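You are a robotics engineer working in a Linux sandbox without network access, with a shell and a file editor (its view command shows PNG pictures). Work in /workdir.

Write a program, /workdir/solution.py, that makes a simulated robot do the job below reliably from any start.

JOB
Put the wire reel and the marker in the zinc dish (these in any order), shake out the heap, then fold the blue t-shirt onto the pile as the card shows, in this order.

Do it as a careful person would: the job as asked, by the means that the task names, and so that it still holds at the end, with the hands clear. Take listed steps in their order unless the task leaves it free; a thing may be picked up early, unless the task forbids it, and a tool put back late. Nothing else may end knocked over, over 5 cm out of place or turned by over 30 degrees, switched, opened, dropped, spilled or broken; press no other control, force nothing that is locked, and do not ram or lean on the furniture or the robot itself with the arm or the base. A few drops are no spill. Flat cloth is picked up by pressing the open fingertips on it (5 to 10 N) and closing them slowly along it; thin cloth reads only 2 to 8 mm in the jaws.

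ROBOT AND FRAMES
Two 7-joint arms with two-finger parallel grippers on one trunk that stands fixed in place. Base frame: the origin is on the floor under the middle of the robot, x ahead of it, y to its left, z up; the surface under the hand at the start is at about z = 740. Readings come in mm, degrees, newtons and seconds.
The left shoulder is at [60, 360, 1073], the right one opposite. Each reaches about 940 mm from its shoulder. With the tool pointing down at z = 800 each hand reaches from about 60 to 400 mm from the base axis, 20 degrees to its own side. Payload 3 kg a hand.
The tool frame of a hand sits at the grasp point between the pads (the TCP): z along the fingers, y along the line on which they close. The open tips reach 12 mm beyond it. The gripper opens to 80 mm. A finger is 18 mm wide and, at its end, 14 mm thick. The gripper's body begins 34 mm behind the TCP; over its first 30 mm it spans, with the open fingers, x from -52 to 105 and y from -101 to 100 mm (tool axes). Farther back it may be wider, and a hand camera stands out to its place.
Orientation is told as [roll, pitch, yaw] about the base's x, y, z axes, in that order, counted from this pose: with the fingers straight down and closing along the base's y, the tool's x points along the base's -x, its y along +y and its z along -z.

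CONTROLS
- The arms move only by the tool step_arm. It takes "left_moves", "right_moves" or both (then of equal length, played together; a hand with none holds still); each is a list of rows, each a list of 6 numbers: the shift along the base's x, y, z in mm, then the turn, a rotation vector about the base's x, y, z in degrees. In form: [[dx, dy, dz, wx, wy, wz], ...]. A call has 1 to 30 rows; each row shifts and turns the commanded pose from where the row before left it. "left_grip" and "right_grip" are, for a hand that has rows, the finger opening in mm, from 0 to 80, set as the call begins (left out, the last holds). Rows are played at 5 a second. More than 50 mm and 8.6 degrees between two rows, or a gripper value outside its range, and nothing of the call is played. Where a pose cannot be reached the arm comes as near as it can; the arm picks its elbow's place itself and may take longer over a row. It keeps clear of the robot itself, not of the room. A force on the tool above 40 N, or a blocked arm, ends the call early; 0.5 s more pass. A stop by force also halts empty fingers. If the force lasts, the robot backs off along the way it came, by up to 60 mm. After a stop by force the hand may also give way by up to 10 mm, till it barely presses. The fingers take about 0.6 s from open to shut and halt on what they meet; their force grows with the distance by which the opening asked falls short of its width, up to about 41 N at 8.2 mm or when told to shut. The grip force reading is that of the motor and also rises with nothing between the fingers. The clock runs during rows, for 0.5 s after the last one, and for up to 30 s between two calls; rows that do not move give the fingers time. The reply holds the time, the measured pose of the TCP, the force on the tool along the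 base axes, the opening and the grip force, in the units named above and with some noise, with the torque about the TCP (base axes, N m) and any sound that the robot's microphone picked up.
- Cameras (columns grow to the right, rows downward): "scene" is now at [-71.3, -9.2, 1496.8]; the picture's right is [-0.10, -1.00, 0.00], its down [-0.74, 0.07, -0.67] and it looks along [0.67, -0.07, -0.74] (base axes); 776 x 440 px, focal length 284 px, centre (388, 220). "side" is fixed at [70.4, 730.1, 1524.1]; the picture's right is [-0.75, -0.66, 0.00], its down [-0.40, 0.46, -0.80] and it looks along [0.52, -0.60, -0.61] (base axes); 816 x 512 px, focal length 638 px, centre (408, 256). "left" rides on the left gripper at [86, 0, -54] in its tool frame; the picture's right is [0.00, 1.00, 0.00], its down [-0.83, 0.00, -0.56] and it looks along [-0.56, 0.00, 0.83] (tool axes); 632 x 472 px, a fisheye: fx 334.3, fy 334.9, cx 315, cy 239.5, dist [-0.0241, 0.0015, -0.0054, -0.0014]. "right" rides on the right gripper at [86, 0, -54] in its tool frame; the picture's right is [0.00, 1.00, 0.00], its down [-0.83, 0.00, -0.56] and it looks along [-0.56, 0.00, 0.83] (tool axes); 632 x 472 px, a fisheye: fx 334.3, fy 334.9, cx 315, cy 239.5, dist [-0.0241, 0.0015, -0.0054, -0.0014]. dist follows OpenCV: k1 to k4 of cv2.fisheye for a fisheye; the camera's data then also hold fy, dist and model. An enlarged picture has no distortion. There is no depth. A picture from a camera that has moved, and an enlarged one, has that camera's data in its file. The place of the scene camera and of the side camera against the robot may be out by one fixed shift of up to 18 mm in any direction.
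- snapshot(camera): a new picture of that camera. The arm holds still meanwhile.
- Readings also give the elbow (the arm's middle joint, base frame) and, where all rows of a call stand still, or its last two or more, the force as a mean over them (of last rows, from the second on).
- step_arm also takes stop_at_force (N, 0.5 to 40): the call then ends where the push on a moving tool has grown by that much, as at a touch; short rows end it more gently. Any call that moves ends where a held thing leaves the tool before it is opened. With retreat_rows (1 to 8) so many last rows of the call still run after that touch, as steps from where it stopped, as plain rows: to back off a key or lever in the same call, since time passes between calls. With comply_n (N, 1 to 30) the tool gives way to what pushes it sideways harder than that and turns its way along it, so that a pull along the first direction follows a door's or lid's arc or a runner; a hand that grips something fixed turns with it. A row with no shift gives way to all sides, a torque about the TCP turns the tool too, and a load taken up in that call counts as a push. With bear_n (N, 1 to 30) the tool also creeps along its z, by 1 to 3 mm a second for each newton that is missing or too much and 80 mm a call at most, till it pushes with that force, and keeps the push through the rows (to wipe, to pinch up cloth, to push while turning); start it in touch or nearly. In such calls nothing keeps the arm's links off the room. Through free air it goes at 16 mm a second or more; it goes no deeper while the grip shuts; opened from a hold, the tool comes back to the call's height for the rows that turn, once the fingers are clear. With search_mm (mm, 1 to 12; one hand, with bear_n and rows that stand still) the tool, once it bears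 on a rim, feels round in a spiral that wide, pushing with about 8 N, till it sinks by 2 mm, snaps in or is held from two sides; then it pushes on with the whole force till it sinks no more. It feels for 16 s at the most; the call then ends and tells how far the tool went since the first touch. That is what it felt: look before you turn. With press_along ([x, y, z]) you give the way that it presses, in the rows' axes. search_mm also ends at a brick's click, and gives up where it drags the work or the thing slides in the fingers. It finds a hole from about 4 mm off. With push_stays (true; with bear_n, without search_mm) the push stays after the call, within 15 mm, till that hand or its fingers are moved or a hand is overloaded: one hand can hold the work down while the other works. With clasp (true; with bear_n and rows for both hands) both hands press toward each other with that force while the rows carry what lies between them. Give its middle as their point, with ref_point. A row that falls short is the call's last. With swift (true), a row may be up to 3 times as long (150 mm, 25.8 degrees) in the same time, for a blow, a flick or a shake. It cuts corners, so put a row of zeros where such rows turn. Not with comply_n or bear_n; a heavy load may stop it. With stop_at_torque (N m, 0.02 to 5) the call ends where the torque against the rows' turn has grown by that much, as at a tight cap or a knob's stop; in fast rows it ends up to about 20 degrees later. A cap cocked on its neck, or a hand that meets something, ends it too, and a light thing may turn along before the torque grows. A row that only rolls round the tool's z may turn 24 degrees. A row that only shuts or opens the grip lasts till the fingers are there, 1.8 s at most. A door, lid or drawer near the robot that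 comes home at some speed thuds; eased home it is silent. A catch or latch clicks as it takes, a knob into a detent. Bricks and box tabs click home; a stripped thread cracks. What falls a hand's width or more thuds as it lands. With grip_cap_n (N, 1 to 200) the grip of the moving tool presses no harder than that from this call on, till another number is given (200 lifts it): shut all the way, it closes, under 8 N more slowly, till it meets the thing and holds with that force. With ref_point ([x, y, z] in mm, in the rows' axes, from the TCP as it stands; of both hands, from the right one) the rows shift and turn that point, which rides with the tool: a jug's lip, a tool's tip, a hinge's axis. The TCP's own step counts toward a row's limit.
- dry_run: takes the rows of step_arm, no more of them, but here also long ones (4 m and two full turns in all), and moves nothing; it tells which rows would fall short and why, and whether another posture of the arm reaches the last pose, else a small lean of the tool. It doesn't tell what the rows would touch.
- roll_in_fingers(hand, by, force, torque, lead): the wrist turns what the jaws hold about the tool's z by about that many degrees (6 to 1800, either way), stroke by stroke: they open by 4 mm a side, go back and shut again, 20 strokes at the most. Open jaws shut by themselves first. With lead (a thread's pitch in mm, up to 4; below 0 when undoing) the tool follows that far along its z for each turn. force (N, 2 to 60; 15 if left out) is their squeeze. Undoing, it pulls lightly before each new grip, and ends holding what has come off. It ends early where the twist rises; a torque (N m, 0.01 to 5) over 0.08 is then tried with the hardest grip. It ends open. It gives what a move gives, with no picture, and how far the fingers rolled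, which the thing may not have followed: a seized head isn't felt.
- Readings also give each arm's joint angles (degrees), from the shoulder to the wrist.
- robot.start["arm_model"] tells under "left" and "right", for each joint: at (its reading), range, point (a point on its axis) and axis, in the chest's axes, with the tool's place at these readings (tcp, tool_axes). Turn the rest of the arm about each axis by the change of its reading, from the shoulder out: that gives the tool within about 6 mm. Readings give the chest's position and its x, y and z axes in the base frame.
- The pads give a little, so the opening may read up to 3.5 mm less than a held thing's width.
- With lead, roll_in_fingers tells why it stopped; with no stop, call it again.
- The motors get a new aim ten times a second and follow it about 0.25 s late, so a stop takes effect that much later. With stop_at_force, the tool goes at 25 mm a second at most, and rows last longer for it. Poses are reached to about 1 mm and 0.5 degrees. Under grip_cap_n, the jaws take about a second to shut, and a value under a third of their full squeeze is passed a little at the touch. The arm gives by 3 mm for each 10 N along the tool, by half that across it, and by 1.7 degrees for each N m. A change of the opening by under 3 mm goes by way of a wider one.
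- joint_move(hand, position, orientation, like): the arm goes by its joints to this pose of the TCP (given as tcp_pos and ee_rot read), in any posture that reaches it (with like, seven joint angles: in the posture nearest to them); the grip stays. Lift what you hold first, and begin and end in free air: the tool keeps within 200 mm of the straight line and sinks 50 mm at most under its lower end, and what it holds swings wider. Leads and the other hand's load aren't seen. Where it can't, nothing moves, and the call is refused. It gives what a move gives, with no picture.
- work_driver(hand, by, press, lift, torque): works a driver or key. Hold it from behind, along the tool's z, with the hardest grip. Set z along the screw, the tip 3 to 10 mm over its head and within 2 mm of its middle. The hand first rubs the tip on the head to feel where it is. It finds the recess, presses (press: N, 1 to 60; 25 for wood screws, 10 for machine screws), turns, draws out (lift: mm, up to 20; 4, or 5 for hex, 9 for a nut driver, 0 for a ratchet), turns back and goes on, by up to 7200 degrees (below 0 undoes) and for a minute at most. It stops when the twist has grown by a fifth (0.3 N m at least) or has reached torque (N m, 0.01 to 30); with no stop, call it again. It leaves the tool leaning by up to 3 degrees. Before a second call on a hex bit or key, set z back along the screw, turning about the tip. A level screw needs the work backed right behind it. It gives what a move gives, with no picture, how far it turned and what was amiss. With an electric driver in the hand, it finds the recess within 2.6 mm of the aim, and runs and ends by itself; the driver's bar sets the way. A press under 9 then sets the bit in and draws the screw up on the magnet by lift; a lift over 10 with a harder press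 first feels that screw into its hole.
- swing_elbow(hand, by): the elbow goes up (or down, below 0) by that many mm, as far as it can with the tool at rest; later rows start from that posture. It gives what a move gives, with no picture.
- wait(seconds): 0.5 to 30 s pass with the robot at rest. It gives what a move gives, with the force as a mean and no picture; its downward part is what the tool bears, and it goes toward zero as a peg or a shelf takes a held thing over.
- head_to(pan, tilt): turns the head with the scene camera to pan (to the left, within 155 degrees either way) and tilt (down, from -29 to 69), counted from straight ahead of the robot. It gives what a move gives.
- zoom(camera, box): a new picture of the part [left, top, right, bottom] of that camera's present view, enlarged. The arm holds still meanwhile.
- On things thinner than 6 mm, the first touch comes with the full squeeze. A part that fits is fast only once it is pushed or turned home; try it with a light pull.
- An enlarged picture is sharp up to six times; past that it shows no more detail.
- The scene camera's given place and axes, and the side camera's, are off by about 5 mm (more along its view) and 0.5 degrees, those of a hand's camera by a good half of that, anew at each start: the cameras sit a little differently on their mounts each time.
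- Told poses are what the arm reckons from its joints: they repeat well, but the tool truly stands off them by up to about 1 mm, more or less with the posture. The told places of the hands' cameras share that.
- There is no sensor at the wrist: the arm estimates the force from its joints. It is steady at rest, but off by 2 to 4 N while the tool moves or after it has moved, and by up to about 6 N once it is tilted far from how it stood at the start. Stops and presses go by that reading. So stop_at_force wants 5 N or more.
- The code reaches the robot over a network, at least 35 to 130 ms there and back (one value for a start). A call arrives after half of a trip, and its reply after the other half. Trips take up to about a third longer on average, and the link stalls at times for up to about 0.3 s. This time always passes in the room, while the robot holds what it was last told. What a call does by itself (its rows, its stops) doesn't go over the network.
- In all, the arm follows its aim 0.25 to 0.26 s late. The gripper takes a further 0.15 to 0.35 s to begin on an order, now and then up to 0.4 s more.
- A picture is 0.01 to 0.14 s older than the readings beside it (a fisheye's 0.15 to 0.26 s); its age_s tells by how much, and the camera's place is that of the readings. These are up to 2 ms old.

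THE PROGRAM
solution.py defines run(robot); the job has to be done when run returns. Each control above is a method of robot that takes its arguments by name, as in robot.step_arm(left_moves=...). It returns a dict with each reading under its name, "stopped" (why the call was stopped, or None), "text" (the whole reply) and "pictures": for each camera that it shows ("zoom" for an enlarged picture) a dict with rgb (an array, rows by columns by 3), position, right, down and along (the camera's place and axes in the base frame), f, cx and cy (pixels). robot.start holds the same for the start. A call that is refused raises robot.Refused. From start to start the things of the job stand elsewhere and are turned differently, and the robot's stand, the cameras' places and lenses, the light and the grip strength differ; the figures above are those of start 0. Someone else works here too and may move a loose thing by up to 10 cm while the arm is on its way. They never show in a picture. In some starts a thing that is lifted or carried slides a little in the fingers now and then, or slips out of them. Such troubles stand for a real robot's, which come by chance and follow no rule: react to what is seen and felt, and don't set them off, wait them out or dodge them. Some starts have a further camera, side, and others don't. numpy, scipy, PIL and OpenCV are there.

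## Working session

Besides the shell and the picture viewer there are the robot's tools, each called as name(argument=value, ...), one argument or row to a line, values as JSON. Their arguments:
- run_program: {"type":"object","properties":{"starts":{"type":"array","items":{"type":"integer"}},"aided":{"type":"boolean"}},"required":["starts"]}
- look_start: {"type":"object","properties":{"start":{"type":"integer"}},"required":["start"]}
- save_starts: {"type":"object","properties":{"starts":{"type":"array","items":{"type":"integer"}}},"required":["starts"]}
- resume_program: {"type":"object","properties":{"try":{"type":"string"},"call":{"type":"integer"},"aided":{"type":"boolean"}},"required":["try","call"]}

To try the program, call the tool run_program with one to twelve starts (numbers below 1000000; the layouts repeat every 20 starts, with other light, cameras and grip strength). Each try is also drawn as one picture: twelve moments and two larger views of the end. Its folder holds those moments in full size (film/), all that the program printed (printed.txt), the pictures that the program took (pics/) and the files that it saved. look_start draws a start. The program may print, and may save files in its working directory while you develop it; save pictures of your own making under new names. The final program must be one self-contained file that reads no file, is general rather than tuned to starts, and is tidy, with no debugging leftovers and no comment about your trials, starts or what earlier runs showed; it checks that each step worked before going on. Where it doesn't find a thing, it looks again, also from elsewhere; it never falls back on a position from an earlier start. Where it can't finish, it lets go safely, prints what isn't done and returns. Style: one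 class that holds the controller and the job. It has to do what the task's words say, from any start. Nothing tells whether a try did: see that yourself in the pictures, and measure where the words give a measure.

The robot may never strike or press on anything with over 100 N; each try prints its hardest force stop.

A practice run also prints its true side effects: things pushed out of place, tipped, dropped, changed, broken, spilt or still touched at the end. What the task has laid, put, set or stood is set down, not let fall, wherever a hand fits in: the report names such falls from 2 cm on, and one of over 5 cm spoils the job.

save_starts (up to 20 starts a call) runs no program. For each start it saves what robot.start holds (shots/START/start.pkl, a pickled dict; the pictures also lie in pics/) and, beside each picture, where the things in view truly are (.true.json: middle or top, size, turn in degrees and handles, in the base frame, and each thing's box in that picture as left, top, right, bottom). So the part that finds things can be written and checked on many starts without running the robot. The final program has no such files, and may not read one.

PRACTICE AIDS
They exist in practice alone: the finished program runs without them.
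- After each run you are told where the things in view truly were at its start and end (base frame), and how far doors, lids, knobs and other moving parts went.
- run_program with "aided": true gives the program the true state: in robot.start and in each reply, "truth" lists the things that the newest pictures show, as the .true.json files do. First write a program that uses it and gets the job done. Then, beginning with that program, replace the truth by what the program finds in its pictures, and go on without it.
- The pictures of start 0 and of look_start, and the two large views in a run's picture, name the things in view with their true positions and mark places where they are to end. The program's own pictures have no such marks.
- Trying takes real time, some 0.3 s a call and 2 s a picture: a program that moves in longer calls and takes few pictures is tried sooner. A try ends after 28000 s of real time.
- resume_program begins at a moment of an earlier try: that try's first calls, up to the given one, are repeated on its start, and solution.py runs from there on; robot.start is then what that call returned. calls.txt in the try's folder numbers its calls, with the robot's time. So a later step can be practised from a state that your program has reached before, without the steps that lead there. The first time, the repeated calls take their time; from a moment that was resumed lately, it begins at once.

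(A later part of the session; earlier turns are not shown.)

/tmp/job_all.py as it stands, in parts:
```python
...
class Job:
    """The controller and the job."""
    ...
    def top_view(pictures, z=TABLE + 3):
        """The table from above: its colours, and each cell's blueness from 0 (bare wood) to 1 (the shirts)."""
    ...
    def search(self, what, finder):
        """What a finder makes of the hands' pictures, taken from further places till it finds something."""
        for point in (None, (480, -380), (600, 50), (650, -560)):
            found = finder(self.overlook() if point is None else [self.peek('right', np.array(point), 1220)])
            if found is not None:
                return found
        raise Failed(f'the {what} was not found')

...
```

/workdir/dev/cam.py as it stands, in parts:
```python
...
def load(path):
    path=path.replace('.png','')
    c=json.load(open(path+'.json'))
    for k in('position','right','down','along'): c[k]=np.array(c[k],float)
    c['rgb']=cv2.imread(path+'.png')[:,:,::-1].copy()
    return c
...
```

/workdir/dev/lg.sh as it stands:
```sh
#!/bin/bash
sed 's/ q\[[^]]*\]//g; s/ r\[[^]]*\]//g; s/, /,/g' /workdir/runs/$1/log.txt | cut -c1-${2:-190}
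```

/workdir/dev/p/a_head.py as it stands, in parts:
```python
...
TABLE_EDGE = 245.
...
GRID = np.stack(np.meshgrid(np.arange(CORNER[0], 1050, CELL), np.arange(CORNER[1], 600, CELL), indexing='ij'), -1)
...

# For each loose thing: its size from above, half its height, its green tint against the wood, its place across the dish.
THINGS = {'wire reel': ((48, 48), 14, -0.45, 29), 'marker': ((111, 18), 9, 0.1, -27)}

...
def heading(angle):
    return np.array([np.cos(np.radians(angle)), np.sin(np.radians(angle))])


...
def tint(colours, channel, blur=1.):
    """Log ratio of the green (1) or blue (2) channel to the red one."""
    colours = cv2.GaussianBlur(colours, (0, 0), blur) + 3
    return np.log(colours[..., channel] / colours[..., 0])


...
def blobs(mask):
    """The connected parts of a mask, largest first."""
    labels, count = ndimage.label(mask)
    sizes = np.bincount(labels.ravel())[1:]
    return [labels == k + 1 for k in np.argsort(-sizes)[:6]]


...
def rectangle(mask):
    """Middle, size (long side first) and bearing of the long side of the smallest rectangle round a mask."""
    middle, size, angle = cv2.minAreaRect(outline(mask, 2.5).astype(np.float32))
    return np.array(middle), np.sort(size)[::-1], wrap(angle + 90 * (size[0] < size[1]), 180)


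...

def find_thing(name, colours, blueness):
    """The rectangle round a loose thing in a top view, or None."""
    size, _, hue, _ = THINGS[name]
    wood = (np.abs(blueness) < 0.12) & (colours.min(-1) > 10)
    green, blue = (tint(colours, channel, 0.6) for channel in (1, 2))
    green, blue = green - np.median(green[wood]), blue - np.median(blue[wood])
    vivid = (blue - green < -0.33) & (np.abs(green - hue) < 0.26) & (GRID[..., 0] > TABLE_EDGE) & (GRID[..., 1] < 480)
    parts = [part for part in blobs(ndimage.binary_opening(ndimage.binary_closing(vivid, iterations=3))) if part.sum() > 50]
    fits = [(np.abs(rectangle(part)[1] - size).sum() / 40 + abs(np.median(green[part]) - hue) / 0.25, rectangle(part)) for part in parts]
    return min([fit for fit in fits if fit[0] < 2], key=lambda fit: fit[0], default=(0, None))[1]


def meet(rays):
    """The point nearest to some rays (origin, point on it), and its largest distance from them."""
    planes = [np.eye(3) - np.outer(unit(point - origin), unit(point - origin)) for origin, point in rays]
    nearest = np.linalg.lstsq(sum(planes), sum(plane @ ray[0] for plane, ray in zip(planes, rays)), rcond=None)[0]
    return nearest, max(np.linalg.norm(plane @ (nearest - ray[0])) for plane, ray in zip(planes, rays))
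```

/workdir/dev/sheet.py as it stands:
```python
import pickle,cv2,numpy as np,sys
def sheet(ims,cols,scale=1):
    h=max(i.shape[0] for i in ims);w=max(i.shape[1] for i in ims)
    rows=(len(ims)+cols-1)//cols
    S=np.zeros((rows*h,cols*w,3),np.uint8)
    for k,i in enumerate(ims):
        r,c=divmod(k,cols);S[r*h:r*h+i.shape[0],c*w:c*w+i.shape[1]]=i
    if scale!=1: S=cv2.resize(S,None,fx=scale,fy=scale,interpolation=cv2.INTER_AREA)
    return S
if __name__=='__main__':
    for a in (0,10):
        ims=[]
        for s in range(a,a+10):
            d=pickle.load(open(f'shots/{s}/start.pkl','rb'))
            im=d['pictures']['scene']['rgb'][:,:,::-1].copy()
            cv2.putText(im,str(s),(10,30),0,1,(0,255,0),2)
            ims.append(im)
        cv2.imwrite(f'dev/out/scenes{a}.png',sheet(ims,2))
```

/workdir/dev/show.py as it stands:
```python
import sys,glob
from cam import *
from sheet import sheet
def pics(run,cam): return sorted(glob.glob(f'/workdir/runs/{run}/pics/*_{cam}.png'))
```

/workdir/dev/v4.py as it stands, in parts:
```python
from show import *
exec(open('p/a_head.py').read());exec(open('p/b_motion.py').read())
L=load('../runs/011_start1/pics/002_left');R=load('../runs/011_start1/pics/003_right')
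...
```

run_program(
  starts=[0,1,2,3,4,5,7,8,10,15,17,18],
  aided=true,
)

```text
start 0: the program ran to its end; ended at 95 s after 69 calls; force stops 4, the hardest at 40 N; side effects: none; picture: runs/017_start0/film.png
truly, at the start (base frame, mm): wire reel middle [384.0, 66.0, 754.0], turned 73.0 degrees; odds dish top [763.0, -625.0, 744.0], turned -90.0 degrees; marker middle [492.0, -398.0, 749.0], turned 52.0 degrees; blue t-shirt middle [496.0, -153.0, 784.0], its own corners (two of the hem, then the upper outer ends) [[503.0, -247.0, 743.0], [477.0, -143.0, 742.0], [621.0, -234.0, 752.0], [436.0, -222.0, 741.0]], the middle of its top edge [527.0, -44.0, 744.0], 12% lying open; red towel middle [677.0, 370.0, 760.0], its own corners [[639.0, 365.0, 741.0], [599.0, 300.0, 762.0], [626.0, 326.0, 772.0], [707.0, 492.0, 741.0]], 25% lying open; clamp strap middle [503.0, 539.0, 756.0], turned 2.0 degrees; wing nut middle [426.0, 539.0, 759.0], turned -50.0 degrees; bent rod middle [625.0, 532.0, 762.0], turned -88.0 degrees
truly, at the end (base frame, mm): wire reel middle [784.0, -625.0, 758.0], turned 71.0 degrees; odds dish top [763.0, -625.0, 744.0], turned -90.0 degrees; marker middle [730.0, -623.0, 753.0], turned -91.0 degrees; blue t-shirt middle [496.0, -153.0, 784.0], its own corners (two of the hem, then the upper outer ends) [[503.0, -247.0, 743.0], [477.0, -143.0, 742.0], [621.0, -234.0, 752.0], [436.0, -222.0, 741.0]], the middle of its top edge [527.0, -44.0, 744.0], 12% lying open

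start 1: the program ran to its end; ended at 74 s after 56 calls; force stops 1, the hardest at 40 N; side effects: none; picture: runs/017_start1/film.png
truly, at the start (base frame, mm): wire reel middle [412.0, 139.0, 754.0], turned 101.0 degrees; odds dish top [763.0, -525.0, 744.0], turned -90.0 degrees; marker middle [460.0, -288.0, 749.0], turned 57.0 degrees; blue t-shirt middle [496.0, -53.0, 784.0], its own corners (two of the hem, then the upper outer ends) [[503.0, -147.0, 743.0], [477.0, -43.0, 742.0], [621.0, -134.0, 752.0], [436.0, -122.0, 741.0]], the middle of its top edge [527.0, 56.0, 744.0], 12% lying open; red towel middle [677.0, 470.0, 760.0], its own corners [[639.0, 465.0, 741.0], [599.0, 400.0, 762.0], [626.0, 426.0, 772.0], [707.0, 592.0, 741.0]], 25% lying open
truly, at the end (base frame, mm): wire reel middle [774.0, -524.0, 758.0], turned 99.0 degrees; odds dish top [754.0, -525.0, 744.0], turned -90.0 degrees; marker middle [717.0, -528.0, 753.0], turned -89.0 degrees; blue t-shirt middle [495.0, -53.0, 783.0], its own corners (two of the hem, then the upper outer ends) [[503.0, -147.0, 743.0], [477.0, -43.0, 742.0], [621.0, -134.0, 752.0], [436.0, -122.0, 741.0]], the middle of its top edge [527.0, 56.0, 744.0], 12% lying open

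start 2: the program ran to its end; ended at 114 s after 84 calls; force stops 11, the hardest at 40 N; side effects: none; picture: runs/017_start2/film.png
truly, at the start (base frame, mm): wire reel middle [415.0, 139.0, 754.0], turned 75.0 degrees; odds dish top [763.0, -525.0, 744.0], turned -90.0 degrees; marker middle [479.0, -296.0, 749.0], turned 60.0 degrees; blue t-shirt middle [541.0, -36.0, 784.0], its own corners (two of the hem, then the upper outer ends) [[533.0, 57.0, 743.0], [559.0, -47.0, 742.0], [415.0, 44.0, 752.0], [600.0, 32.0, 741.0]], the middle of its top edge [509.0, -146.0, 744.0], 12% lying open; red towel middle [677.0, 470.0, 760.0], its own corners [[638.0, 465.0, 741.0], [599.0, 400.0, 762.0], [626.0, 427.0, 772.0], [707.0, 593.0, 741.0]], 25% lying open
truly, at the end (base frame, mm): wire reel middle [791.0, -526.0, 758.0], turned 83.0 degrees; odds dish top [763.0, -525.0, 744.0], turned -90.0 degrees; marker middle [731.0, -527.0, 753.0], turned -90.0 degrees; blue t-shirt middle [541.0, -36.0, 784.0], its own corners (two of the hem, then the upper outer ends) [[533.0, 57.0, 743.0], [559.0, -47.0, 742.0], [415.0, 44.0, 752.0], [600.0, 32.0, 741.0]], the middle of its top edge [509.0, -146.0, 744.0], 12% lying open

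start 3: the program ran to its end; ended at 77 s after 56 calls; force stops 2, the hardest at 40 N; side effects: none; picture: runs/017_start3/film.png
truly, at the start (base frame, mm): wire reel middle [459.0, 185.0, 754.0], turned 94.0 degrees; odds dish top [763.0, -525.0, 744.0], turned -90.0 degrees; marker middle [465.0, -300.0, 749.0], turned 72.0 degrees; blue t-shirt middle [541.0, -36.0, 784.0], its own corners (two of the hem, then the upper outer ends) [[533.0, 57.0, 743.0], [559.0, -47.0, 742.0], [415.0, 44.0, 752.0], [600.0, 32.0, 741.0]], the middle of its top edge [509.0, -146.0, 744.0], 12% lying open; red towel middle [677.0, 470.0, 760.0], its own corners [[638.0, 465.0, 741.0], [599.0, 400.0, 762.0], [626.0, 427.0, 772.0], [707.0, 593.0, 741.0]], 25% lying open; bent rod middle [624.0, 632.0, 762.0], turned -88.0 degrees; clamp strap middle [503.0, 639.0, 756.0], turned 2.0 degrees; wing nut middle [426.0, 639.0, 759.0], turned -50.0 degrees; bent rod middle [624.0, 714.0, 762.0], turned -92.0 degrees; clamp strap middle [503.0, 714.0, 756.0], turned -3.0 degrees; rod board middle [551.0, 714.0, 749.0], turned -90.0 degrees; wing nut middle [426.0, 714.0, 759.0], turned -70.0 degrees
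truly, at the end (base frame, mm): wire reel middle [791.0, -532.0, 758.0], turned 99.0 degrees; odds dish top [763.0, -525.0, 744.0], turned -90.0 degrees; marker middle [731.0, -529.0, 753.0], turned -90.0 degrees; blue t-shirt middle [541.0, -36.0, 784.0], its own corners (two of the hem, then the upper outer ends) [[533.0, 57.0, 743.0], [559.0, -47.0, 742.0], [415.0, 44.0, 752.0], [600.0, 32.0, 741.0]], the middle of its top edge [509.0, -146.0, 744.0], 12% lying open

start 4: the program ran to its end; ended at 89 s after 63 calls; force stops 1, the hardest at 40 N; side effects: none; picture: runs/017_start4/film.png
truly, at the start (base frame, mm): wire reel middle [457.0, -33.0, 754.0], turned 98.0 degrees; odds dish top [763.0, -725.0, 744.0], turned -90.0 degrees; marker middle [430.0, -502.0, 749.0], turned 76.0 degrees; blue t-shirt middle [496.0, -253.0, 784.0], its own corners (two of the hem, then the upper outer ends) [[503.0, -347.0, 743.0], [477.0, -243.0, 742.0], [621.0, -334.0, 752.0], [436.0, -322.0, 741.0]], the middle of its top edge [527.0, -144.0, 744.0], 12% lying open; red towel middle [677.0, 270.0, 760.0], its own corners [[639.0, 265.0, 741.0], [599.0, 200.0, 762.0], [626.0, 226.0, 772.0], [707.0, 392.0, 741.0]], 25% lying open; bent rod middle [625.0, 432.0, 762.0], turned -88.0 degrees; clamp strap middle [503.0, 439.0, 756.0], turned 2.0 degrees; bent rod middle [625.0, 514.0, 762.0], turned -92.0 degrees; wing nut middle [426.0, 439.0, 759.0], turned -50.0 degrees
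truly, at the end (base frame, mm): wire reel middle [787.0, -731.0, 758.0], turned 87.0 degrees; odds dish top [763.0, -725.0, 744.0], turned -90.0 degrees; marker middle [729.0, -732.0, 753.0], turned -90.0 degrees; blue t-shirt middle [495.0, -253.0, 784.0], its own corners (two of the hem, then the upper outer ends) [[503.0, -347.0, 743.0], [477.0, -243.0, 742.0], [621.0, -334.0, 752.0], [436.0, -322.0, 741.0]], the middle of its top edge [527.0, -144.0, 744.0], 12% lying open

start 5: the program ran to its end; ended at 103 s after 80 calls; force stops 10, the hardest at 40 N; side effects: shirt pile was pushed out of place; picture: runs/017_start5/film.png
truly, at the start (base frame, mm): wire reel middle [431.0, 153.0, 754.0], turned 69.0 degrees; odds dish top [763.0, -525.0, 744.0], turned -90.0 degrees; marker middle [397.0, -280.0, 749.0], turned 59.0 degrees; blue t-shirt middle [541.0, -36.0, 784.0], its own corners (two of the hem, then the upper outer ends) [[533.0, 57.0, 743.0], [559.0, -47.0, 742.0], [415.0, 44.0, 752.0], [600.0, 32.0, 741.0]], the middle of its top edge [509.0, -146.0, 744.0], 12% lying open; red towel middle [677.0, 470.0, 760.0], its own corners [[638.0, 465.0, 741.0], [599.0, 400.0, 762.0], [626.0, 427.0, 772.0], [707.0, 593.0, 741.0]], 25% lying open
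truly, at the end (base frame, mm): wire reel middle [788.0, -525.0, 758.0], turned 61.0 degrees; odds dish top [763.0, -525.0, 744.0], turned -90.0 degrees; marker middle [732.0, -526.0, 753.0], turned -90.0 degrees; blue t-shirt middle [541.0, -36.0, 784.0], its own corners (two of the hem, then the upper outer ends) [[533.0, 57.0, 743.0], [559.0, -47.0, 742.0], [415.0, 44.0, 752.0], [600.0, 32.0, 741.0]], the middle of its top edge [509.0, -146.0, 744.0], 12% lying open; folded blue t-shirt middle [470.0, -381.0, 769.0], turned -88.0 degrees; folded blue t-shirt middle [486.0, -424.0, 749.0], turned -91.0 degrees; zinc dish middle [763.0, -525.0, 753.0], turned -90.0 degrees

start 7: the program ran to its end; ended at 101 s after 80 calls; force stops 13, the hardest at 40 N; side effects: none; picture: runs/017_start7/film.png
truly, at the start (base frame, mm): wire reel middle [416.0, 174.0, 754.0], turned 64.0 degrees; odds dish top [763.0, -525.0, 744.0], turned -90.0 degrees; marker middle [474.0, -283.0, 749.0], turned 51.0 degrees; blue t-shirt middle [496.0, -53.0, 784.0], its own corners (two of the hem, then the upper outer ends) [[503.0, -147.0, 743.0], [477.0, -43.0, 742.0], [621.0, -134.0, 752.0], [436.0, -122.0, 741.0]], the middle of its top edge [527.0, 56.0, 744.0], 12% lying open; red towel middle [677.0, 470.0, 760.0], its own corners [[639.0, 465.0, 741.0], [599.0, 400.0, 762.0], [626.0, 426.0, 772.0], [707.0, 592.0, 741.0]], 25% lying open; bent rod middle [625.0, 632.0, 762.0], turned -88.0 degrees
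truly, at the end (base frame, mm): wire reel middle [791.0, -536.0, 758.0], turned 60.0 degrees; odds dish top [763.0, -525.0, 744.0], turned -90.0 degrees; marker middle [737.0, -530.0, 753.0], turned -90.0 degrees; blue t-shirt middle [496.0, -53.0, 784.0], its own corners (two of the hem, then the upper outer ends) [[503.0, -147.0, 743.0], [477.0, -43.0, 742.0], [621.0, -134.0, 752.0], [436.0, -122.0, 741.0]], the middle of its top edge [527.0, 56.0, 744.0], 12% lying open; folded blue t-shirt middle [461.0, -519.0, 769.0], turned -89.0 degrees; folded blue t-shirt middle [476.0, -534.0, 749.0], turned -92.0 degrees; zinc dish middle [763.0, -525.0, 753.0], turned -90.0 degrees

start 8: the program ran to its end; ended at 116 s after 85 calls; force stops 7, the hardest at 40 N; side effects: none; picture: runs/017_start8/film.png
truly, at the start (base frame, mm): wire reel middle [414.0, 55.0, 754.0], turned 66.0 degrees; odds dish top [763.0, -625.0, 744.0], turned -90.0 degrees; marker middle [478.0, -376.0, 749.0], turned 88.0 degrees; blue t-shirt middle [496.0, -153.0, 784.0], its own corners (two of the hem, then the upper outer ends) [[503.0, -247.0, 743.0], [477.0, -143.0, 742.0], [621.0, -234.0, 752.0], [436.0, -222.0, 741.0]], the middle of its top edge [527.0, -44.0, 744.0], 12% lying open; red towel middle [677.0, 370.0, 760.0], its own corners [[639.0, 365.0, 741.0], [599.0, 300.0, 762.0], [626.0, 326.0, 772.0], [707.0, 492.0, 741.0]], 25% lying open
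truly, at the end (base frame, mm): wire reel middle [787.0, -634.0, 758.0], turned 59.0 degrees; odds dish top [763.0, -625.0, 744.0], turned -90.0 degrees; marker middle [731.0, -628.0, 753.0], turned -90.0 degrees; blue t-shirt middle [495.0, -153.0, 784.0], its own corners (two of the hem, then the upper outer ends) [[503.0, -247.0, 743.0], [477.0, -143.0, 742.0], [621.0, -234.0, 752.0], [436.0, -222.0, 741.0]], the middle of its top edge [527.0, -44.0, 744.0], 12% lying open

start 10: the program ran to its end; ended at 88 s after 63 calls; force stops 2, the hardest at 40 N; side effects: none; picture: runs/017_start10/film.png
truly, at the start (base frame, mm): wire reel middle [439.0, 192.0, 754.0], turned 117.0 degrees; odds dish top [763.0, -525.0, 744.0], turned -90.0 degrees; marker middle [451.0, -275.0, 749.0], turned 87.0 degrees; blue t-shirt middle [541.0, -36.0, 784.0], its own corners (two of the hem, then the upper outer ends) [[533.0, 57.0, 743.0], [559.0, -47.0, 742.0], [415.0, 44.0, 752.0], [600.0, 32.0, 741.0]], the middle of its top edge [509.0, -146.0, 744.0], 12% lying open; red towel middle [677.0, 470.0, 760.0], its own corners [[638.0, 465.0, 741.0], [599.0, 400.0, 762.0], [626.0, 427.0, 772.0], [707.0, 593.0, 741.0]], 25% lying open
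truly, at the end (base frame, mm): wire reel middle [794.0, -536.0, 758.0], turned 115.0 degrees; odds dish top [763.0, -525.0, 744.0], turned -90.0 degrees; marker middle [735.0, -529.0, 753.0], turned -89.0 degrees; blue t-shirt middle [541.0, -36.0, 784.0], its own corners (two of the hem, then the upper outer ends) [[533.0, 57.0, 743.0], [559.0, -47.0, 742.0], [415.0, 44.0, 752.0], [600.0, 32.0, 741.0]], the middle of its top edge [509.0, -146.0, 744.0], 12% lying open

start 15: the program ran to its end; ended at 84 s after 86 calls; force stops 0; side effects: none; picture: runs/017_start15/film.png
truly, at the start (base frame, mm): wire reel middle [453.0, 192.0, 754.0], turned 119.0 degrees; odds dish top [763.0, -525.0, 744.0], turned -90.0 degrees; marker middle [376.0, -295.0, 749.0], turned 79.0 degrees; blue t-shirt middle [496.0, -53.0, 784.0], its own corners (two of the hem, then the upper outer ends) [[503.0, -147.0, 743.0], [477.0, -43.0, 742.0], [621.0, -133.0, 752.0], [436.0, -122.0, 741.0]], the middle of its top edge [527.0, 56.0, 744.0], 12% lying open; red towel middle [677.0, 470.0, 760.0], its own corners [[638.0, 465.0, 741.0], [599.0, 400.0, 762.0], [626.0, 427.0, 772.0], [707.0, 593.0, 741.0]], 25% lying open
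truly, at the end (base frame, mm): wire reel middle [453.0, 192.0, 754.0], turned 119.0 degrees; odds dish top [763.0, -525.0, 744.0], turned -90.0 degrees; marker middle [376.0, -295.0, 749.0], turned 79.0 degrees; blue t-shirt middle [496.0, -53.0, 784.0], its own corners (two of the hem, then the upper outer ends) [[503.0, -147.0, 743.0], [477.0, -43.0, 742.0], [621.0, -133.0, 752.0], [436.0, -122.0, 741.0]], the middle of its top edge [527.0, 56.0, 744.0], 12% lying open; red towel middle [677.0, 470.0, 760.0], its own corners [[638.0, 465.0, 741.0], [599.0, 400.0, 762.0], [626.0, 427.0, 772.0], [707.0, 593.0, 741.0]], 25% lying open

start 17: the program ran to its end; ended at 115 s after 83 calls; force stops 6, the hardest at 40 N; side effects: none; picture: runs/017_start17/film.png
truly, at the start (base frame, mm): wire reel middle [447.0, 187.0, 754.0], turned 108.0 degrees; odds dish top [763.0, -525.0, 744.0], turned -90.0 degrees; marker middle [446.0, -284.0, 749.0], turned 93.0 degrees; blue t-shirt middle [496.0, -53.0, 784.0], its own corners (two of the hem, then the upper outer ends) [[503.0, -147.0, 743.0], [477.0, -43.0, 742.0], [621.0, -133.0, 752.0], [436.0, -122.0, 741.0]], the middle of its top edge [527.0, 56.0, 744.0], 12% lying open; red towel middle [677.0, 470.0, 760.0], its own corners [[638.0, 465.0, 741.0], [599.0, 400.0, 762.0], [626.0, 427.0, 772.0], [707.0, 593.0, 741.0]], 25% lying open
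truly, at the end (base frame, mm): wire reel middle [799.0, -524.0, 768.0], turned 103.0 degrees; odds dish top [763.0, -525.0, 744.0], turned -90.0 degrees; marker middle [734.0, -526.0, 753.0], turned -90.0 degrees; blue t-shirt middle [495.0, -53.0, 784.0], its own corners (two of the hem, then the upper outer ends) [[503.0, -147.0, 743.0], [477.0, -43.0, 742.0], [621.0, -133.0, 752.0], [436.0, -122.0, 741.0]], the middle of its top edge [527.0, 56.0, 744.0], 12% lying open

start 18: the program ran to its end; ended at 84 s after 62 calls; force stops 2, the hardest at 40 N; side effects: none; picture: runs/017_start18/film.png
truly, at the start (base frame, mm): wire reel middle [386.0, 72.0, 754.0], turned 49.0 degrees; odds dish top [763.0, -625.0, 744.0], turned -90.0 degrees; marker middle [469.0, -391.0, 749.0], turned 72.0 degrees; blue t-shirt middle [541.0, -136.0, 784.0], its own corners (two of the hem, then the upper outer ends) [[533.0, -43.0, 743.0], [559.0, -147.0, 742.0], [415.0, -56.0, 752.0], [600.0, -68.0, 741.0]], the middle of its top edge [509.0, -246.0, 744.0], 12% lying open; red towel middle [677.0, 370.0, 760.0], its own corners [[638.0, 365.0, 741.0], [599.0, 300.0, 762.0], [626.0, 327.0, 772.0], [707.0, 493.0, 741.0]], 25% lying open
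truly, at the end (base frame, mm): wire reel middle [788.0, -629.0, 758.0], turned 42.0 degrees; odds dish top [763.0, -625.0, 744.0], turned -90.0 degrees; marker middle [732.0, -626.0, 753.0], turned -90.0 degrees; blue t-shirt middle [541.0, -136.0, 784.0], its own corners (two of the hem, then the upper outer ends) [[533.0, -43.0, 743.0], [559.0, -147.0, 742.0], [415.0, -56.0, 752.0], [600.0, -68.0, 741.0]], the middle of its top edge [509.0, -246.0, 744.0], 12% lying open
```

```bash
cd /workdir/runs; cat > /tmp/pl.py <<'E'
import re,sys
for s in sys.argv[2:]:
    L=open(f'/workdir/runs/{sys.argv[1]}_start{s}/log.txt').read().split('\n');o='== '+s+' '+L[0];on=0
    for l in L:
        m=re.search(r'  r:(\S+) F(\S+) .*q\[(\S+)\]',l)
        if 'measure_pile' in l: on=1
        if 'FAILED' in l: o+=l
        if not on: continue
        if l.startswith('   pile'): o+='\n  '+l[8:].replace(', ',',')
        elif 'TRUE' in l: o+=' T'+re.sub(r'\.0|[\[\] ]','',l[8:])
        elif m and int(m[1].split(',')[2])<800: o+=f" {m[1][4:]}|{m[2]}|{m[3].split(',')[5]}"
        elif '40 N' in l: o+='!'
    print(o)
E
python3 /tmp/pl.py 017 0 1 2 3 4 5 7 8 10 17 18; ../dev/lg.sh 017_start15 120 | head -24
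```

```text
== 0 VAR 20 18 15
  [467,-679] [339,270] 0.67 T(472,-676,769,-89)
  [465,-677] [341,272] 0.75 -677,792|-1,1,2|49! -677,790|-6,2,15|49 -670,791|-1,0,6|48!
  [465,-674] [340,272] 0.64 -675,792|-2,-1,4|48 -675,790|-3,1,17|48 -507,790|-2,-7,17|43
  [466,-517] [339,271] 2.49 T(474,-514,769,-89)
  [467,-516] [340,271] 2.0 -338,786|-2,1,0|30 -339,756|-2,1,0|25 -375,756|-1,2,1|22!
  [467,-533] [340,271] 2.64 -355,787|0,0,0|29 -356,756|-1,0,2|24 -521,756|-1,3,0|10 -509,756|-2,1,0|11!
  [465,-690] [339,280] 0.0 T(471,-690,769,-88)
== 1 VAR 20 22 25
  [436,-557] [338,266] -0.58 T(451,-552,769,-89)
  [436,-554] [336,267] 0.0 -553,791|-2,-1,5|41! -553,790|-6,1,19|41 -384,789|0,-9,22|39
  [437,-398] [335,265] 0.84 T(452,-393,769,-89)
  [438,-395] [336,267] 0.38 -219,786|0,-1,0|39 -218,756|-1,0,1|34 -400,756|0,2,-1|19
  [439,-561] [336,266] 1.77 T(454,-556,769,-88)
== 2 VAR 12 18 15
  [459,-574] [338,270] 1.31 T(472,-576,769,-88)
  [457,-574] [337,269] 1.37 -573,792|0,2,1|35 -573,791|1,1,1|35! -563,791|2,3,5|35!
  [456,-573] [337,269] 1.77 -572,793|0,1,-2|35! -572,790|0,1,1|35! -566,790|2,4,2|35!
  [457,-573] [336,269] 1.72 -573,791|0,1,3|34! -573,792|0,0,4|34! -571,792|0,1,0|34!
  [456,-573] [337,269] 1.78 -572,793|0,0,0|35 -572,791|1,-1,1|34! -555,791|-3,2,18|34!
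  [459,-567] [337,268] 1.79 -568,791|1,0,1|34! -568,789|-3,2,15|34 -404,789|3,-7,17|31
  [460,-405] [336,268] 1.97 T(476,-406,769,-89)
  [461,-403] [338,268] 1.7 -226,786|2,0,2|39 -225,756|2,0,1|35 -417,756|2,2,2|20
  [461,-574] [336,268] 2.39 T(477,-575,769,-88)
== 3 VAR 28 18 15
  [463,-576] [346,275] 0.62 T(472,-576,769,-89)
  [462,-574] [344,275] 0.65 -574,793|1,1,2|55! -574,792|-1,2,8|55! -404,790|0,-11,18|54
  [462,-422] [345,276] 2.26 T(474,-425,769,-88)
  [462,-422] [345,275] 2.1 -246,786|1,2,1|36 -244,756|2,2,1|32 -419,756|0,4,1|17
  [464,-573] [344,275] 2.01 T(476,-575,769,-88)
== 4 VAR 20 15 15
  [443,-774] [340,273] 3.1 T(459,-774,769,-87)
  [442,-774] [340,273] 3.08 -775,793|0,0,0|80 -775,790|-3,0,12|80 -764,791|-2,3,4|80!
  [443,-771] [341,271] 2.95 -771,792|-1,0,1|79 -771,790|-5,2,14|79 -602,789|-3,-8,17|74
  [442,-604] [340,271] 3.5 T(460,-602,769,-87)
  [443,-602] [341,271] 2.78 -425,786|0,-2,0|70 -425,756|0,-1,0|70 -617,756|1,-1,0|57
  [443,-778] [341,271] 2.29 T(460,-775,769,-88)
== 5 VAR 20 18 30
  [454,-574] [343,274] 1.23 T(463,-571,769,-88)
  [451,-574] [344,274] 1.27 -573,794|0,0,-1|43 -574,790|-2,2,14|43 -548,791|-3,1,2|42!
  [451,-556] [342,279] 1.88 -556,792|-3,2,1|43 -556,792|-2,1,2|43! -544,792|0,1,-2|42!
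  [453,-549] [343,281] 2.1 -549,791|-2,0,5|43! -549,791|-2,1,4|43! -503,791|-3,0,4|42!
  [455,-526] [343,299] 1.22 -526,794|-1,1,-2|43 -525,792|-3,2,4|43! -465,791|-4,1,4|42!
  [456,-498] [343,313] 2.39 -498,794|-2,0,-1|43 -498,793|0,0,0|43! -491,793|-1,1,0|43!
  [456,-498] [343,313] 2.2 -497,794|0,-1,-1|42 -497,790|-4,0,14|42 -402,789|-2,-10,18|41FAILED the pile could not be pulled into reach
== 7 VAR 20 22 25
  [447,-567] [341,270] -1.59 T(456,-559,769,-91)
  [448,-564] [341,271] -1.18 -565,792|-2,1,5|43! -565,791|-2,0,3|43! -558,792|-2,2,4|43!
  [447,-562] [341,270] -1.15 -562,793|0,0,2|43 -562,792|-1,1,4|43! -558,793|-2,1,2|43!
  [447,-562] [340,271] -0.7 -561,792|-1,0,5|42 -561,792|-2,1,5|42! -522,791|-4,2,14|41!
  [451,-536] [341,272] 0.0 -536,794|-1,2,1|42 -537,792|-1,2,6|42! -519,792|0,0,3|42!
  [451,-534] [341,272] 0.0 -534,794|0,0,2|42 -534,792|0,0,3|42! -517,792|-1,1,5|42!
  [451,-530] [339,280] 1.18 -530,793|-1,-1,3|43 -530,791|-2,1,5|43! -525,792|-1,2,2|43!FAILED the pile could not be pulled into reach
== 8 VAR 12 18 15
  [467,-681] [339,269] 0.59 T(472,-676,769,-89)
  [466,-681] [337,269] 0.61 -680,792|1,0,2|60 -680,789|0,1,14|59 -660,790|-2,0,6|59!
  [466,-675] [337,268] 0.63 -674,792|0,-1,1|61 -675,789|-2,0,12|60 -509,789|2,-8,17|56
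  [466,-538] [338,267] 1.3 -538,790|0,0,4|57! -538,789|-3,0,16|57 -533,790|1,0,3|57!
  [469,-532] [338,267] 0.74 -531,792|0,1,1|54! -531,789|-4,1,15|53 -522,790|1,-1,4|53!
  [469,-531] [338,267] 1.02 -532,792|1,0,1|51! -532,789|-2,-1,13|51 -508,790|1,2,1|51!
  [468,-509] [338,267] 0.83 T(477,-506,769,-89)
  [471,-508] [338,266] 0.64 -332,785|1,-2,0|61 -331,756|1,0,1|61 -523,757|1,1,0|48
  [472,-685] [337,268] 2.44 T(479,-681,769,-88)
== 10 VAR 20 15 15
  [464,-580] [343,272] 0.56 T(472,-576,769,-89)
  [462,-580] [341,273] 0.6 -580,794|0,1,0|48 -580,793|-2,0,2|48! -557,791|-1,2,4|48!
  [463,-577] [341,272] 0.64 -576,793|0,1,0|49 -576,790|-1,2,10|48 -408,790|0,-7,15|46
  [465,-421] [341,270] 0.56 T(474,-419,769,-89)
  [465,-421] [341,271] 0.72 -243,786|0,0,2|34 -245,756|0,0,1|30 -423,756|0,2,1|13
  [464,-585] [340,271] 2.2 T(475,-580,769,-88)
== 17 VAR 20 18 30
  [451,-568] [339,270] 0.75 T(463,-569,769,-88)
  [451,-566] [339,271] 0.69 -566,792|0,-1,2|56! -566,791|0,-1,4|56! -528,791|0,2,5|55!
  [450,-557] [338,269] 1.94 -557,791|1,0,4|56! -557,790|-3,2,16|56 -396,790|0,-9,18|53
  [454,-396] [339,271] 0.58 T(466,-399,769,-89)
  [453,-396] [338,270] 1.57 -220,786|0,-1,3|34 -220,756|-1,-1,4|30 -375,756|0,-1,2|13!
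  [453,-529] [338,269] 2.8 -352,786|0,-2,3|22 -352,755|0,-1,3|17 -406,757|-1,-1,3|12!
  [454,-558] [337,270] 2.03 T(468,-561,769,-88)
== 18 VAR 20 18 15
  [456,-658] [341,270] 0.0 T(464,-656,769,-90)
  [455,-658] [340,270] 0.0 -656,792|1,0,2|48! -656,790|-3,5,18|47 -485,790|0,-10,18|43
  [455,-496] [340,268] 0.0 T(466,-495,769,-90)
  [456,-495] [341,270] 0.0 -319,786|2,0,0|30 -318,756|1,2,1|26 -433,757|2,2,1|15!
  [459,-595] [340,269] 1.98 -417,786|3,1,2|22 -418,756|2,2,2|16 -500,756|1,3,1|9
  [460,-662] [340,270] 2.38 T(471,-659,769,-88)
VAR 28 18 15
#1 t1.8|6 rest<overlook 5  l:330,210,1400 F-1,0,0 w80.0 r:330,-211,1400 F2,-2,0 w80.0
#2 t0.0|10 overlook<search snapshot left
     shirt 503,-147,743 477,-43,742 621,-133,752 436,-122,741 527,56,744 top 884 open 0.12
#3 t0.0|15 overlook<search snapshot right
#4 t4.3|21 peek<clear_table 6  r:724,-532,1060 F2,0,0 w80.0
#5 t0.0|25 peek<clear_table snapshot right
#6 t6.8|31 rest<overlook 7  l:331,209,1400 F0,-1,-1 w80.0 r:331,-210,1399 F0,-1,0 w80.0
#7 t0.0|37 overlook<search snapshot left
#8 t0.0|42 overlook<search snapshot right
#9 t8.2|50 peek<search 3  r:406,-380,1221 F2,-1,1 w80.0
#10 t0.0|54 peek<search snapshot right
   thing wire reel [442,172,754] 78.03 [758,-530] 90
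#11 t10.7|64 pick<clear_table 5  r:443,171,1002 F0,-1,1 w80.0
#12 t12.5|70 peek<pick 2  r:462,173,903 F1,-1,0 w80.0
#13 t0.0|75 peek<pick snapshot right
#14 t14.7|81 rest<overlook 7  l:330,210,1400 F1,-1,0 w80.0 r:330,-209,1400 F1,0,2 w80.0
#15 t0.0|85 overlook<search snapshot left
#16 t0.0|89 overlook<search snapshot right
#17 t16.7|96 peek<search 3  r:405,-380,1220 F1,-1,1 w80.0
#18 t0.0|100 peek<search snapshot right
   thing wire reel [437,181,754] 39.22 [758,-530] 90
#19 t18.5|106 pick<clear_table 5  r:437,182,1000 F1,1,0 w80.0
#20 t19.6|110 peek<pick 2  r:458,181,904 F1,-1,1 w80.0
```

```bash
cd /workdir/dev; grep -n -B1 -A12 'thing wire' ../runs/017_start17/log.txt | sed 's/ q\[[^]]*\]//g; s/, /,/g' | grep -v 'shirt \|snapshot' | cut -c1-150 | head -40; grep -h 'put_in_dish' -A1 ../runs/017_start17/log.txt | sed 's/ q\[[^]]*\]//g; s/, /,/g' | cut -c1-150|head -14; cat > /tmp/t.py <<'E'
import sys;sys.path.insert(0,'/workdir/dev')
from show import *
a=pics('017_start15','right');b=pics('017_start17','right')
ims=[cv2.imread(p) for p in (a[1],a[5],b[-3])]
cv2.imwrite('out/a.png',sheet(ims,3,.7))
E
python3 /tmp/t.py
```

```text
11:   thing wire reel [445,197,754] 66.14 [760,-522] 90
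12-#9 t9.2|51 pick<clear_table 5  r:443,198,998 F1,-1,1 w80.1 r[0,0,0]
13-#10 t10.2|57 peek<pick 2  r:466,197,906 F1,0,1 w80.1 r[0,0,0]
15-#12 t11.5|68 pick<clear_table 3  r:447,188,788 F1,-1,1 w80.1 r[0,0,0]
16-#13 t13.4|75 pick<clear_table 5  r:447,188,754 F1,0,3 w80.1 r[0,0,0]
17-#14 t15.1|84 pick<clear_table 1  r:448,188,754 F2,-1,1 w46.8 r[0,0,0]
18-#15 t18.4|103 carried<put_in_dish 13  r:759,-353,798 F1,-2,-1 w46.8 r[-2,-8,0]
19-#16 t19.9|111 carried<put_in_dish 4  r:789,-522,798 F0,0,0 w46.5 r[-2,-8,0]
20-#17 t20.6|114 carried<put_in_dish 8  r:790,-522,805 F-2,0,12 w0.0 r[-2,-8,0]
21-     ! stopped in row 1 (right hand): the held thing left the tool; the commanded pose is now the measured one
22-#18 t22.5|121 let_go<put_in_dish 1  r:790,-522,805 F0,-2,1 w59.4 r[-2,-8,0]
23-#19 t23.6|125 let_go<put_in_dish 1  r:789,-522,888 F0,0,2 w59.4 r[0,0,0]
--
27:   thing wire reel [785,-522,754] -59.57 [760,-522] 90
28-#23 t28.9|149 pick<clear_table 5  r:787,-522,1000 F1,-1,3 w79.5 r[0,1,0]
29-#24 t30.0|154 peek<pick 2  r:805,-522,908 F0,1,1 w79.5 r[-1,-2,0]
31-#26 t31.5|164 pick<clear_table 3  r:793,-522,791 F0,-1,2 w65.5 r[0,-2,0]
32-#27 t33.3|170 pick<clear_table 4  r:793,-522,761 F1,-1,3 w65.5 r[0,-2,0]
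33-#28 t35.0|177 pick<clear_table 1  r:793,-522,760 F1,0,3 w47.0 r[0,-2,0]
34-#29 t36.9|186 carried<put_in_dish 6  r:759,-352,804 F0,-1,0 w47.0 r[-2,-8,0]
35-#30 t39.2|198 carried<put_in_dish 4  r:789,-522,805 F0,-1,-1 w47.0 r[-2,-8,0]
36-#31 t41.9|211 carried<put_in_dish 8  r:789,-522,761 F0,1,3 w47.0 r[-2,-8,0]
37-     ! stopped in row 8 (right hand): the force on the tool changed by as much as was asked; the commanded pose now lies on the row's line,as far a
38-#32 t43.8|219 let_go<put_in_dish 1  r:789,-523,760 F0,1,2 w59.9 r[-2,-8,0]
39-#33 t44.6|222 let_go<put_in_dish 1  r:788,-523,848 F1,-1,0 w59.9 r[0,0,0]
--
43:   thing wire reel [788,-527,754] -67.16 [760,-522] 90
44-   thing marker [441,-281,749] -87.4 [760,-522] 90
45-#37 t49.7|246 pick<clear_table 5  r:441,-280,1001 F1,0,1 w80.1 r[0,0,92]
46-#38 t50.7|250 peek<pick 2  r:441,-259,899 F1,-1,2 w80.1 r[0,0,93]
48-#40 t52.0|260 pick<clear_table 3  r:444,-286,787 F1,0,2 w80.1 r[0,0,93]
49-#41 t53.9|266 pick<clear_table 5  r:445,-286,754 F0,-1,3 w80.1 r[0,0,93]
50-#42 t55.5|272 pick<clear_table 1  r:445,-286,754 F0,-1,2 w17.1 r[0,0,93]
51-#43 t58.6|283 carried<put_in_dish 12  r:704,-353,799 F1,-1,1 w17.1 r[8,-2,-90]
52-#44 t60.0|287 carried<put_in_dish 4  r:732,-522,798 F1,-1,1 w17.1 r[8,-2,-90]
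53-#45 t62.4|297 carried<put_in_dish 8  r:733,-523,761 F1,-1,1 w17.1 r[8,-2,-90]
54-     ! stopped in row 8 (right hand): the force on the tool changed by as much as was asked; the commanded pose now lies on the row's line,as far a
55-#46 t63.6|301 let_go<put_in_dish 1  r:733,-523,761 F1,-1,1 w30.2 r[8,-2,-90]
--
60:   thing wire reel [787,-527,754] -55.11 [760,-522] 90
#15 t18.4|103 carried<put_in_dish 13  r:759,-353,798 F1,-2,-1 w46.8 r[-2,-8,0]
#16 t19.9|111 carried<put_in_dish 4  r:789,-522,798 F0,0,0 w46.5 r[-2,-8,0]
#17 t20.6|114 carried<put_in_dish 8  r:790,-522,805 F-2,0,12 w0.0 r[-2,-8,0]
     ! stopped in row 1 (right hand): the held thing left the tool; the commanded pose is now the measured one
#18 t22.5|121 let_go<put_in_dish 1  r:790,-522,805 F0,-2,1 w59.4 r[-2,-8,0]
#19 t23.6|125 let_go<put_in_dish 1  r:789,-522,888 F0,0,2 w59.4 r[0,0,0]
#20 t26.4|134 rest<overlook 8  l:329,210,1400 F-3,-1,-1 w80.1 r[0,0,0] r:329,-210,1400 F0,-1,2 w79.5 r[0,0,0]
--
#29 t36.9|186 carried<put_in_dish 6  r:759,-352,804 F0,-1,0 w47.0 r[-2,-8,0]
#30 t39.2|198 carried<put_in_dish 4  r:789,-522,805 F0,-1,-1 w47.0 r[-2,-8,0]
#31 t41.9|211 carried<put_in_dish 8  r:789,-522,761 F0,1,3 w47.0 r[-2,-8,0]
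     ! stopped in row 8 (right hand): the force on the tool changed by as much as was asked; the commanded pose now lies on the row's line,as far alon
#32 t43.8|219 let_go<put_in_dish 1  r:789,-523,760 F0,1,2 w59.9 r[-2,-8,0]
#33 t44.6|222 let_go<put_in_dish 1  r:788,-523,848 F1,-1,0 w59.9 r[0,0,0]
```

View /workdir/dev/out/a.png

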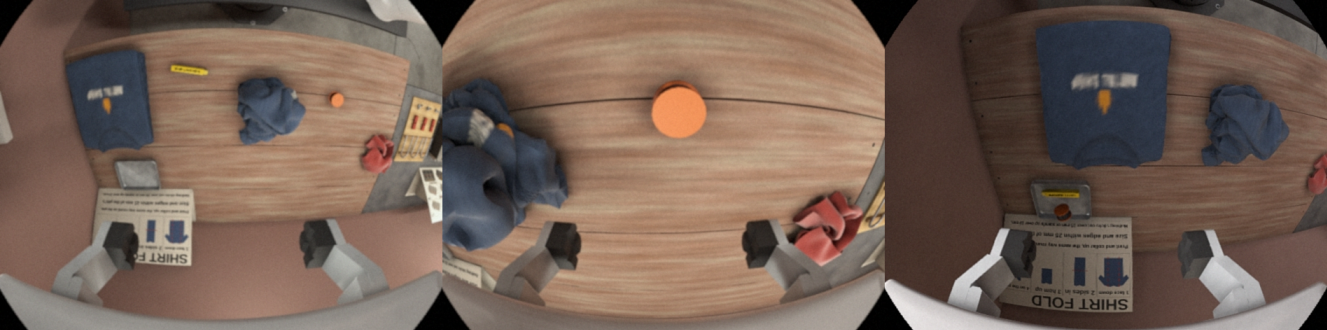

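```bash
cd /workdir/dev; cat v7.py; cat > /tmp/t.py <<'E'
import sys;sys.path.insert(0,'/workdir/dev/sim');sys.path.insert(0,'/workdir/dev')
from ex import *
from show import pics,load
import glob
for run in sorted(glob.glob('/workdir/runs/01[567]_start*')):
    n=run.split('/')[-1];st=int(n.split('start')[1]);tr={t['name']:t for t in json.load(open(f'/workdir/shots/{st}/pics/000_scene.true.json'))['things']}
    o=n
    c=load(pics(n,'right')[1]);c={k:v for k,v in c.items()};c['dist']=np.array(c['dist'])
    col,b=Job.top_view([c],760);wood=(np.abs(b)<.12)&(col.min(-1)>10)
    g,bl=(tint(col,k,.6) for k in(1,2));g-=np.median(g[wood]);bl-=np.median(bl[wood])
    for name in THINGS:
        if name in tr:
            m=np.linalg.norm(GRID-tr[name]['centre'][:2],axis=-1)<30;k=np.argsort((bl-g)[m])[:60]
            o+=f' {name} g{np.median(g[m][k]):.2f} bg{np.median((bl-g)[m][k]):.2f} {np.median(col[m][k],0)}'
    red=np.linalg.norm(GRID-[677,470+{0:-100,8:-100,9:-100,16:-100,18:-100,4:-200}.get(st,0)],axis=-1)<50
    print(o,'wood99 %.2f'%np.percentile((bl-g)[wood],.5),'towel %.2f %.2f'%(np.median(g[red]),np.percentile((bl-g)[red],5)))
E
python3 /tmp/t.py | grep 017
```

```text
import sys;sys.path.insert(0,'sim')
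from cam import load
import glob,cv2,json,numpy as np,time
from sheet import sheet
src=''.join(open(f).read() for f in sorted(glob.glob('/workdir/dev/p/[a-y]_*.py')));P=print;exec(src)
I=lambda v:np.round(v).astype(int).tolist()
for st in(0,1,2,3,4,5,6,8,9,11):
    T={t['name']:t for t in json.load(open(f'/workdir/shots/{st}/pics/000_scene.true.json'))['things']}
    pics=[load(f'/workdir/runs/012_start{st}/pics/{n}') for n in('002_left','003_right')]
    t0=time.time();d=find_dish(Job.top_view(pics,753)[1]);o=[st,'dish',I(d[0]-T['odds dish']['top'][:2]),d[1],round(time.time()-t0,1)]
    for n in THINGS:
        z=740+THINGS[n][1];R=[find_thing(n,*Job.top_view([p],z)) for p in pics]
        o+=[n[:3]]+[(I(r[0]-T[n]['centre'][:2]),I(r[1]),I(wrap(r[2]-T[n]['yaw'],180))) if r else None for r in R]
        if all(R): o+=[I(meet([(p['position'],np.r_[r[0],z]) for p,r in zip(pics,R)])[0]-T[n]['centre'])]
    print(*o)
    p=find_pile(Job.top_view(pics,771)[1]);print('   pile',I(p[0]),I(p[1]),I(p[2]))
017_start0 wire reel g-0.39 bg-0.57 [225. 108.  47.] marker g0.11 bg-0.76 [180. 144.  52.] wood99 -0.18 towel -0.49 0.07
017_start1 wire reel g-0.35 bg-0.46 [188.  96.  47.] marker g0.08 bg-0.69 [105.   83.5  29. ] wood99 -0.12 towel -0.46 0.11
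017_start10 wire reel g-0.35 bg-0.49 [243. 116.  54.] marker g0.15 bg-0.75 [211.5 165.   54.5] wood99 -0.16 towel -0.51 0.00
017_start15 wire reel g-0.22 bg-0.30 [234.  144.   89.5] marker g0.08 bg-1.08 [182.5 153.5  41. ] wood99 -0.16 towel -0.45 0.01
017_start17 wire reel g-0.41 bg-0.61 [204. 100.  45.] marker g0.10 bg-0.93 [171.  141.5  45. ] wood99 -0.11 towel -0.50 0.05
017_start18 wire reel g-0.27 bg-0.47 [254. 135.  67.] marker g0.08 bg-0.91 [183.  138.5  37.5] wood99 -0.19 towel -0.51 0.06
017_start2 wire reel g-0.44 bg-0.62 [185.  86.  38.] marker g0.08 bg-0.73 [127.  102.   37.5] wood99 -0.13 towel -0.51 0.02
017_start3 wire reel g-0.38 bg-0.44 [100.   45.5  17. ] marker g0.11 bg-0.87 [134.  105.5  27.5] wood99 -0.09 towel -0.51 0.03
017_start4 wire reel g-0.38 bg-0.46 [212. 106.  54.] marker g0.06 bg-1.38 [127.5  99.5  16. ] wood99 -0.19 towel -0.52 0.07
017_start5 wire reel g-0.42 bg-0.44 [86.5 36.  15. ] marker g0.07 bg-1.21 [127.  96.  18.] wood99 -0.15 towel -0.52 0.00
017_start7 wire reel g-0.41 bg-0.68 [227. 110.  44.] marker g0.16 bg-0.78 [190.5 165.5  59.5] wood99 -0.16 towel -0.49 0.03
017_start8 wire reel g-0.36 bg-0.44 [192.  98.  49.] marker g0.07 bg-0.82 [97.  76.5 18.5] wood99 -0.15 towel -0.51 0.10
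```

```bash
cd /workdir/dev; python3 - <<'E'
s=open('p/a_head.py').read()
a=s.index("def find_thing");b=s.index("def meet")
s=s[:a]+'''def find_thing(name, colours, blueness):
    """The rectangle round a loose thing in a top view, or None."""
    size, _, hue, _ = THINGS[name]
    wood = (np.abs(blueness) < 0.12) & (colours.min(-1) > 10)
    green, blue = (tint(colours, channel, 0.6) for channel in (1, 2))
    chroma = np.stack([green, blue - green], -1)
    chroma -= np.median(chroma[wood], 0)
    strength, off_hue = chroma @ heading(hue), np.abs(chroma @ heading(hue + 90))
    vivid = (strength > 0.24) & (off_hue < 0.38 * strength) & (GRID[..., 0] > TABLE_EDGE) & (GRID[..., 1] < 480)
    fits = []
    for part in blobs(ndimage.binary_opening(ndimage.binary_closing(vivid, iterations=3), iterations=2)):
        peak = np.percentile(strength[part], 75)
        core = ndimage.binary_closing(part & (strength > 0.45 * peak), iterations=3)
        if core.sum() > 50:
            fits.append((np.abs(rectangle(core)[1] - size).sum() / 40 + 0.35 / peak, rectangle(core)))
    return min([fit for fit in fits if fit[0] < 2], key=lambda fit: fit[0], default=(0, None))[1]


'''+s[b:]
s=s.replace("its green tint against the wood,","its hue against the wood,").replace("14, -0.45, 29)","14, -127, 29)").replace("9, 0.1, -27)","9, -84, -27)")
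open('p/a_head.py','w').write(s)
E
cat > v9.py <<'E'
import sys;sys.path.insert(0,'/workdir/dev/sim');sys.path.insert(0,'/workdir/dev')
from ex import *
from show import pics,load
import glob,re
I=lambda v:np.round(v).astype(int).tolist()
for run in sorted(glob.glob('/workdir/runs/017_start*')):
    n=run.split('/')[-1];st=int(n.split('start')[1]);tr={t['name']:t for t in json.load(open(f'/workdir/shots/{st}/pics/000_scene.true.json'))['things']}
    L=open(run+'/log.txt').read();o=[n]
    for k,who in re.findall(r'#(\d+) \S+ (\S+) snapshot right',L)[:9]:
        if who not in('peek<pick','overlook<search'): continue
        c=load(f'{run}/pics/{int(k):03d}_right');c['dist']=np.array(c['dist']);o.append('|'+who[:4])
        for name in THINGS:
            r=find_thing(name,*Job.top_view([c],745+THINGS[name][1]))
            if r: o.append(name[0]+('%d,%d'%tuple(r[0]-tr[name]['centre'][:2]) if r[0][0]<690 and name in tr else 'D')+'/%dx%d'%tuple(r[1]))
    print(*o)
E
python3 v9.py
```

```text
Traceback (most recent call last):
  File "/workdir/dev/v9.py", line 11, in <module>
    c=load(f'{run}/pics/{int(k):03d}_right');c['dist']=np.array(c['dist']);o.append('|'+who[:4])
  File "/workdir/dev/cam.py", line 4, in load
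    c=json.load(open(path+'.json'))
                ~~~~^^^^^^^^^^^^^^
FileNotFoundError: [Errno 2] No such file or directory: '/workdir/runs/017_start0/pics/008_right.json'
```

```bash
cd /workdir/dev; ls ../runs/017_start0/pics/*.png | xargs -n1 basename | head -12 | tr '\n' ' '; grep snapshot ../runs/017_start0/log.txt | head -6; head -10 ../runs/017_start0/calls.txt | tr '\n' ';'
```

```text
000_left.png 000_right.png 000_scene.png 000_side.png 002_left.png 003_right.png 005_right.png 008_left.png 009_right.png 012_right.png 025_left.png 026_right.png #2 t0.0|7 overlook<search snapshot left
#3 t0.0|11 overlook<search snapshot right
#5 t0.0|19 peek<clear_table snapshot right
#7 t0.0|28 overlook<search snapshot left
#8 t0.0|31 overlook<search snapshot right
#11 t0.0|43 peek<pick snapshot right
1 1.8 s step_arm;2 1.9 s snapshot;3 2.0 s snapshot;4 4.6 s step_arm;5 4.7 s snapshot;6 7.4 s step_arm;7 7.5 s snapshot;8 7.7 s snapshot;9 10.0 s step_arm;10 11.8 s step_arm;xargs: basename: terminated by signal 13
```

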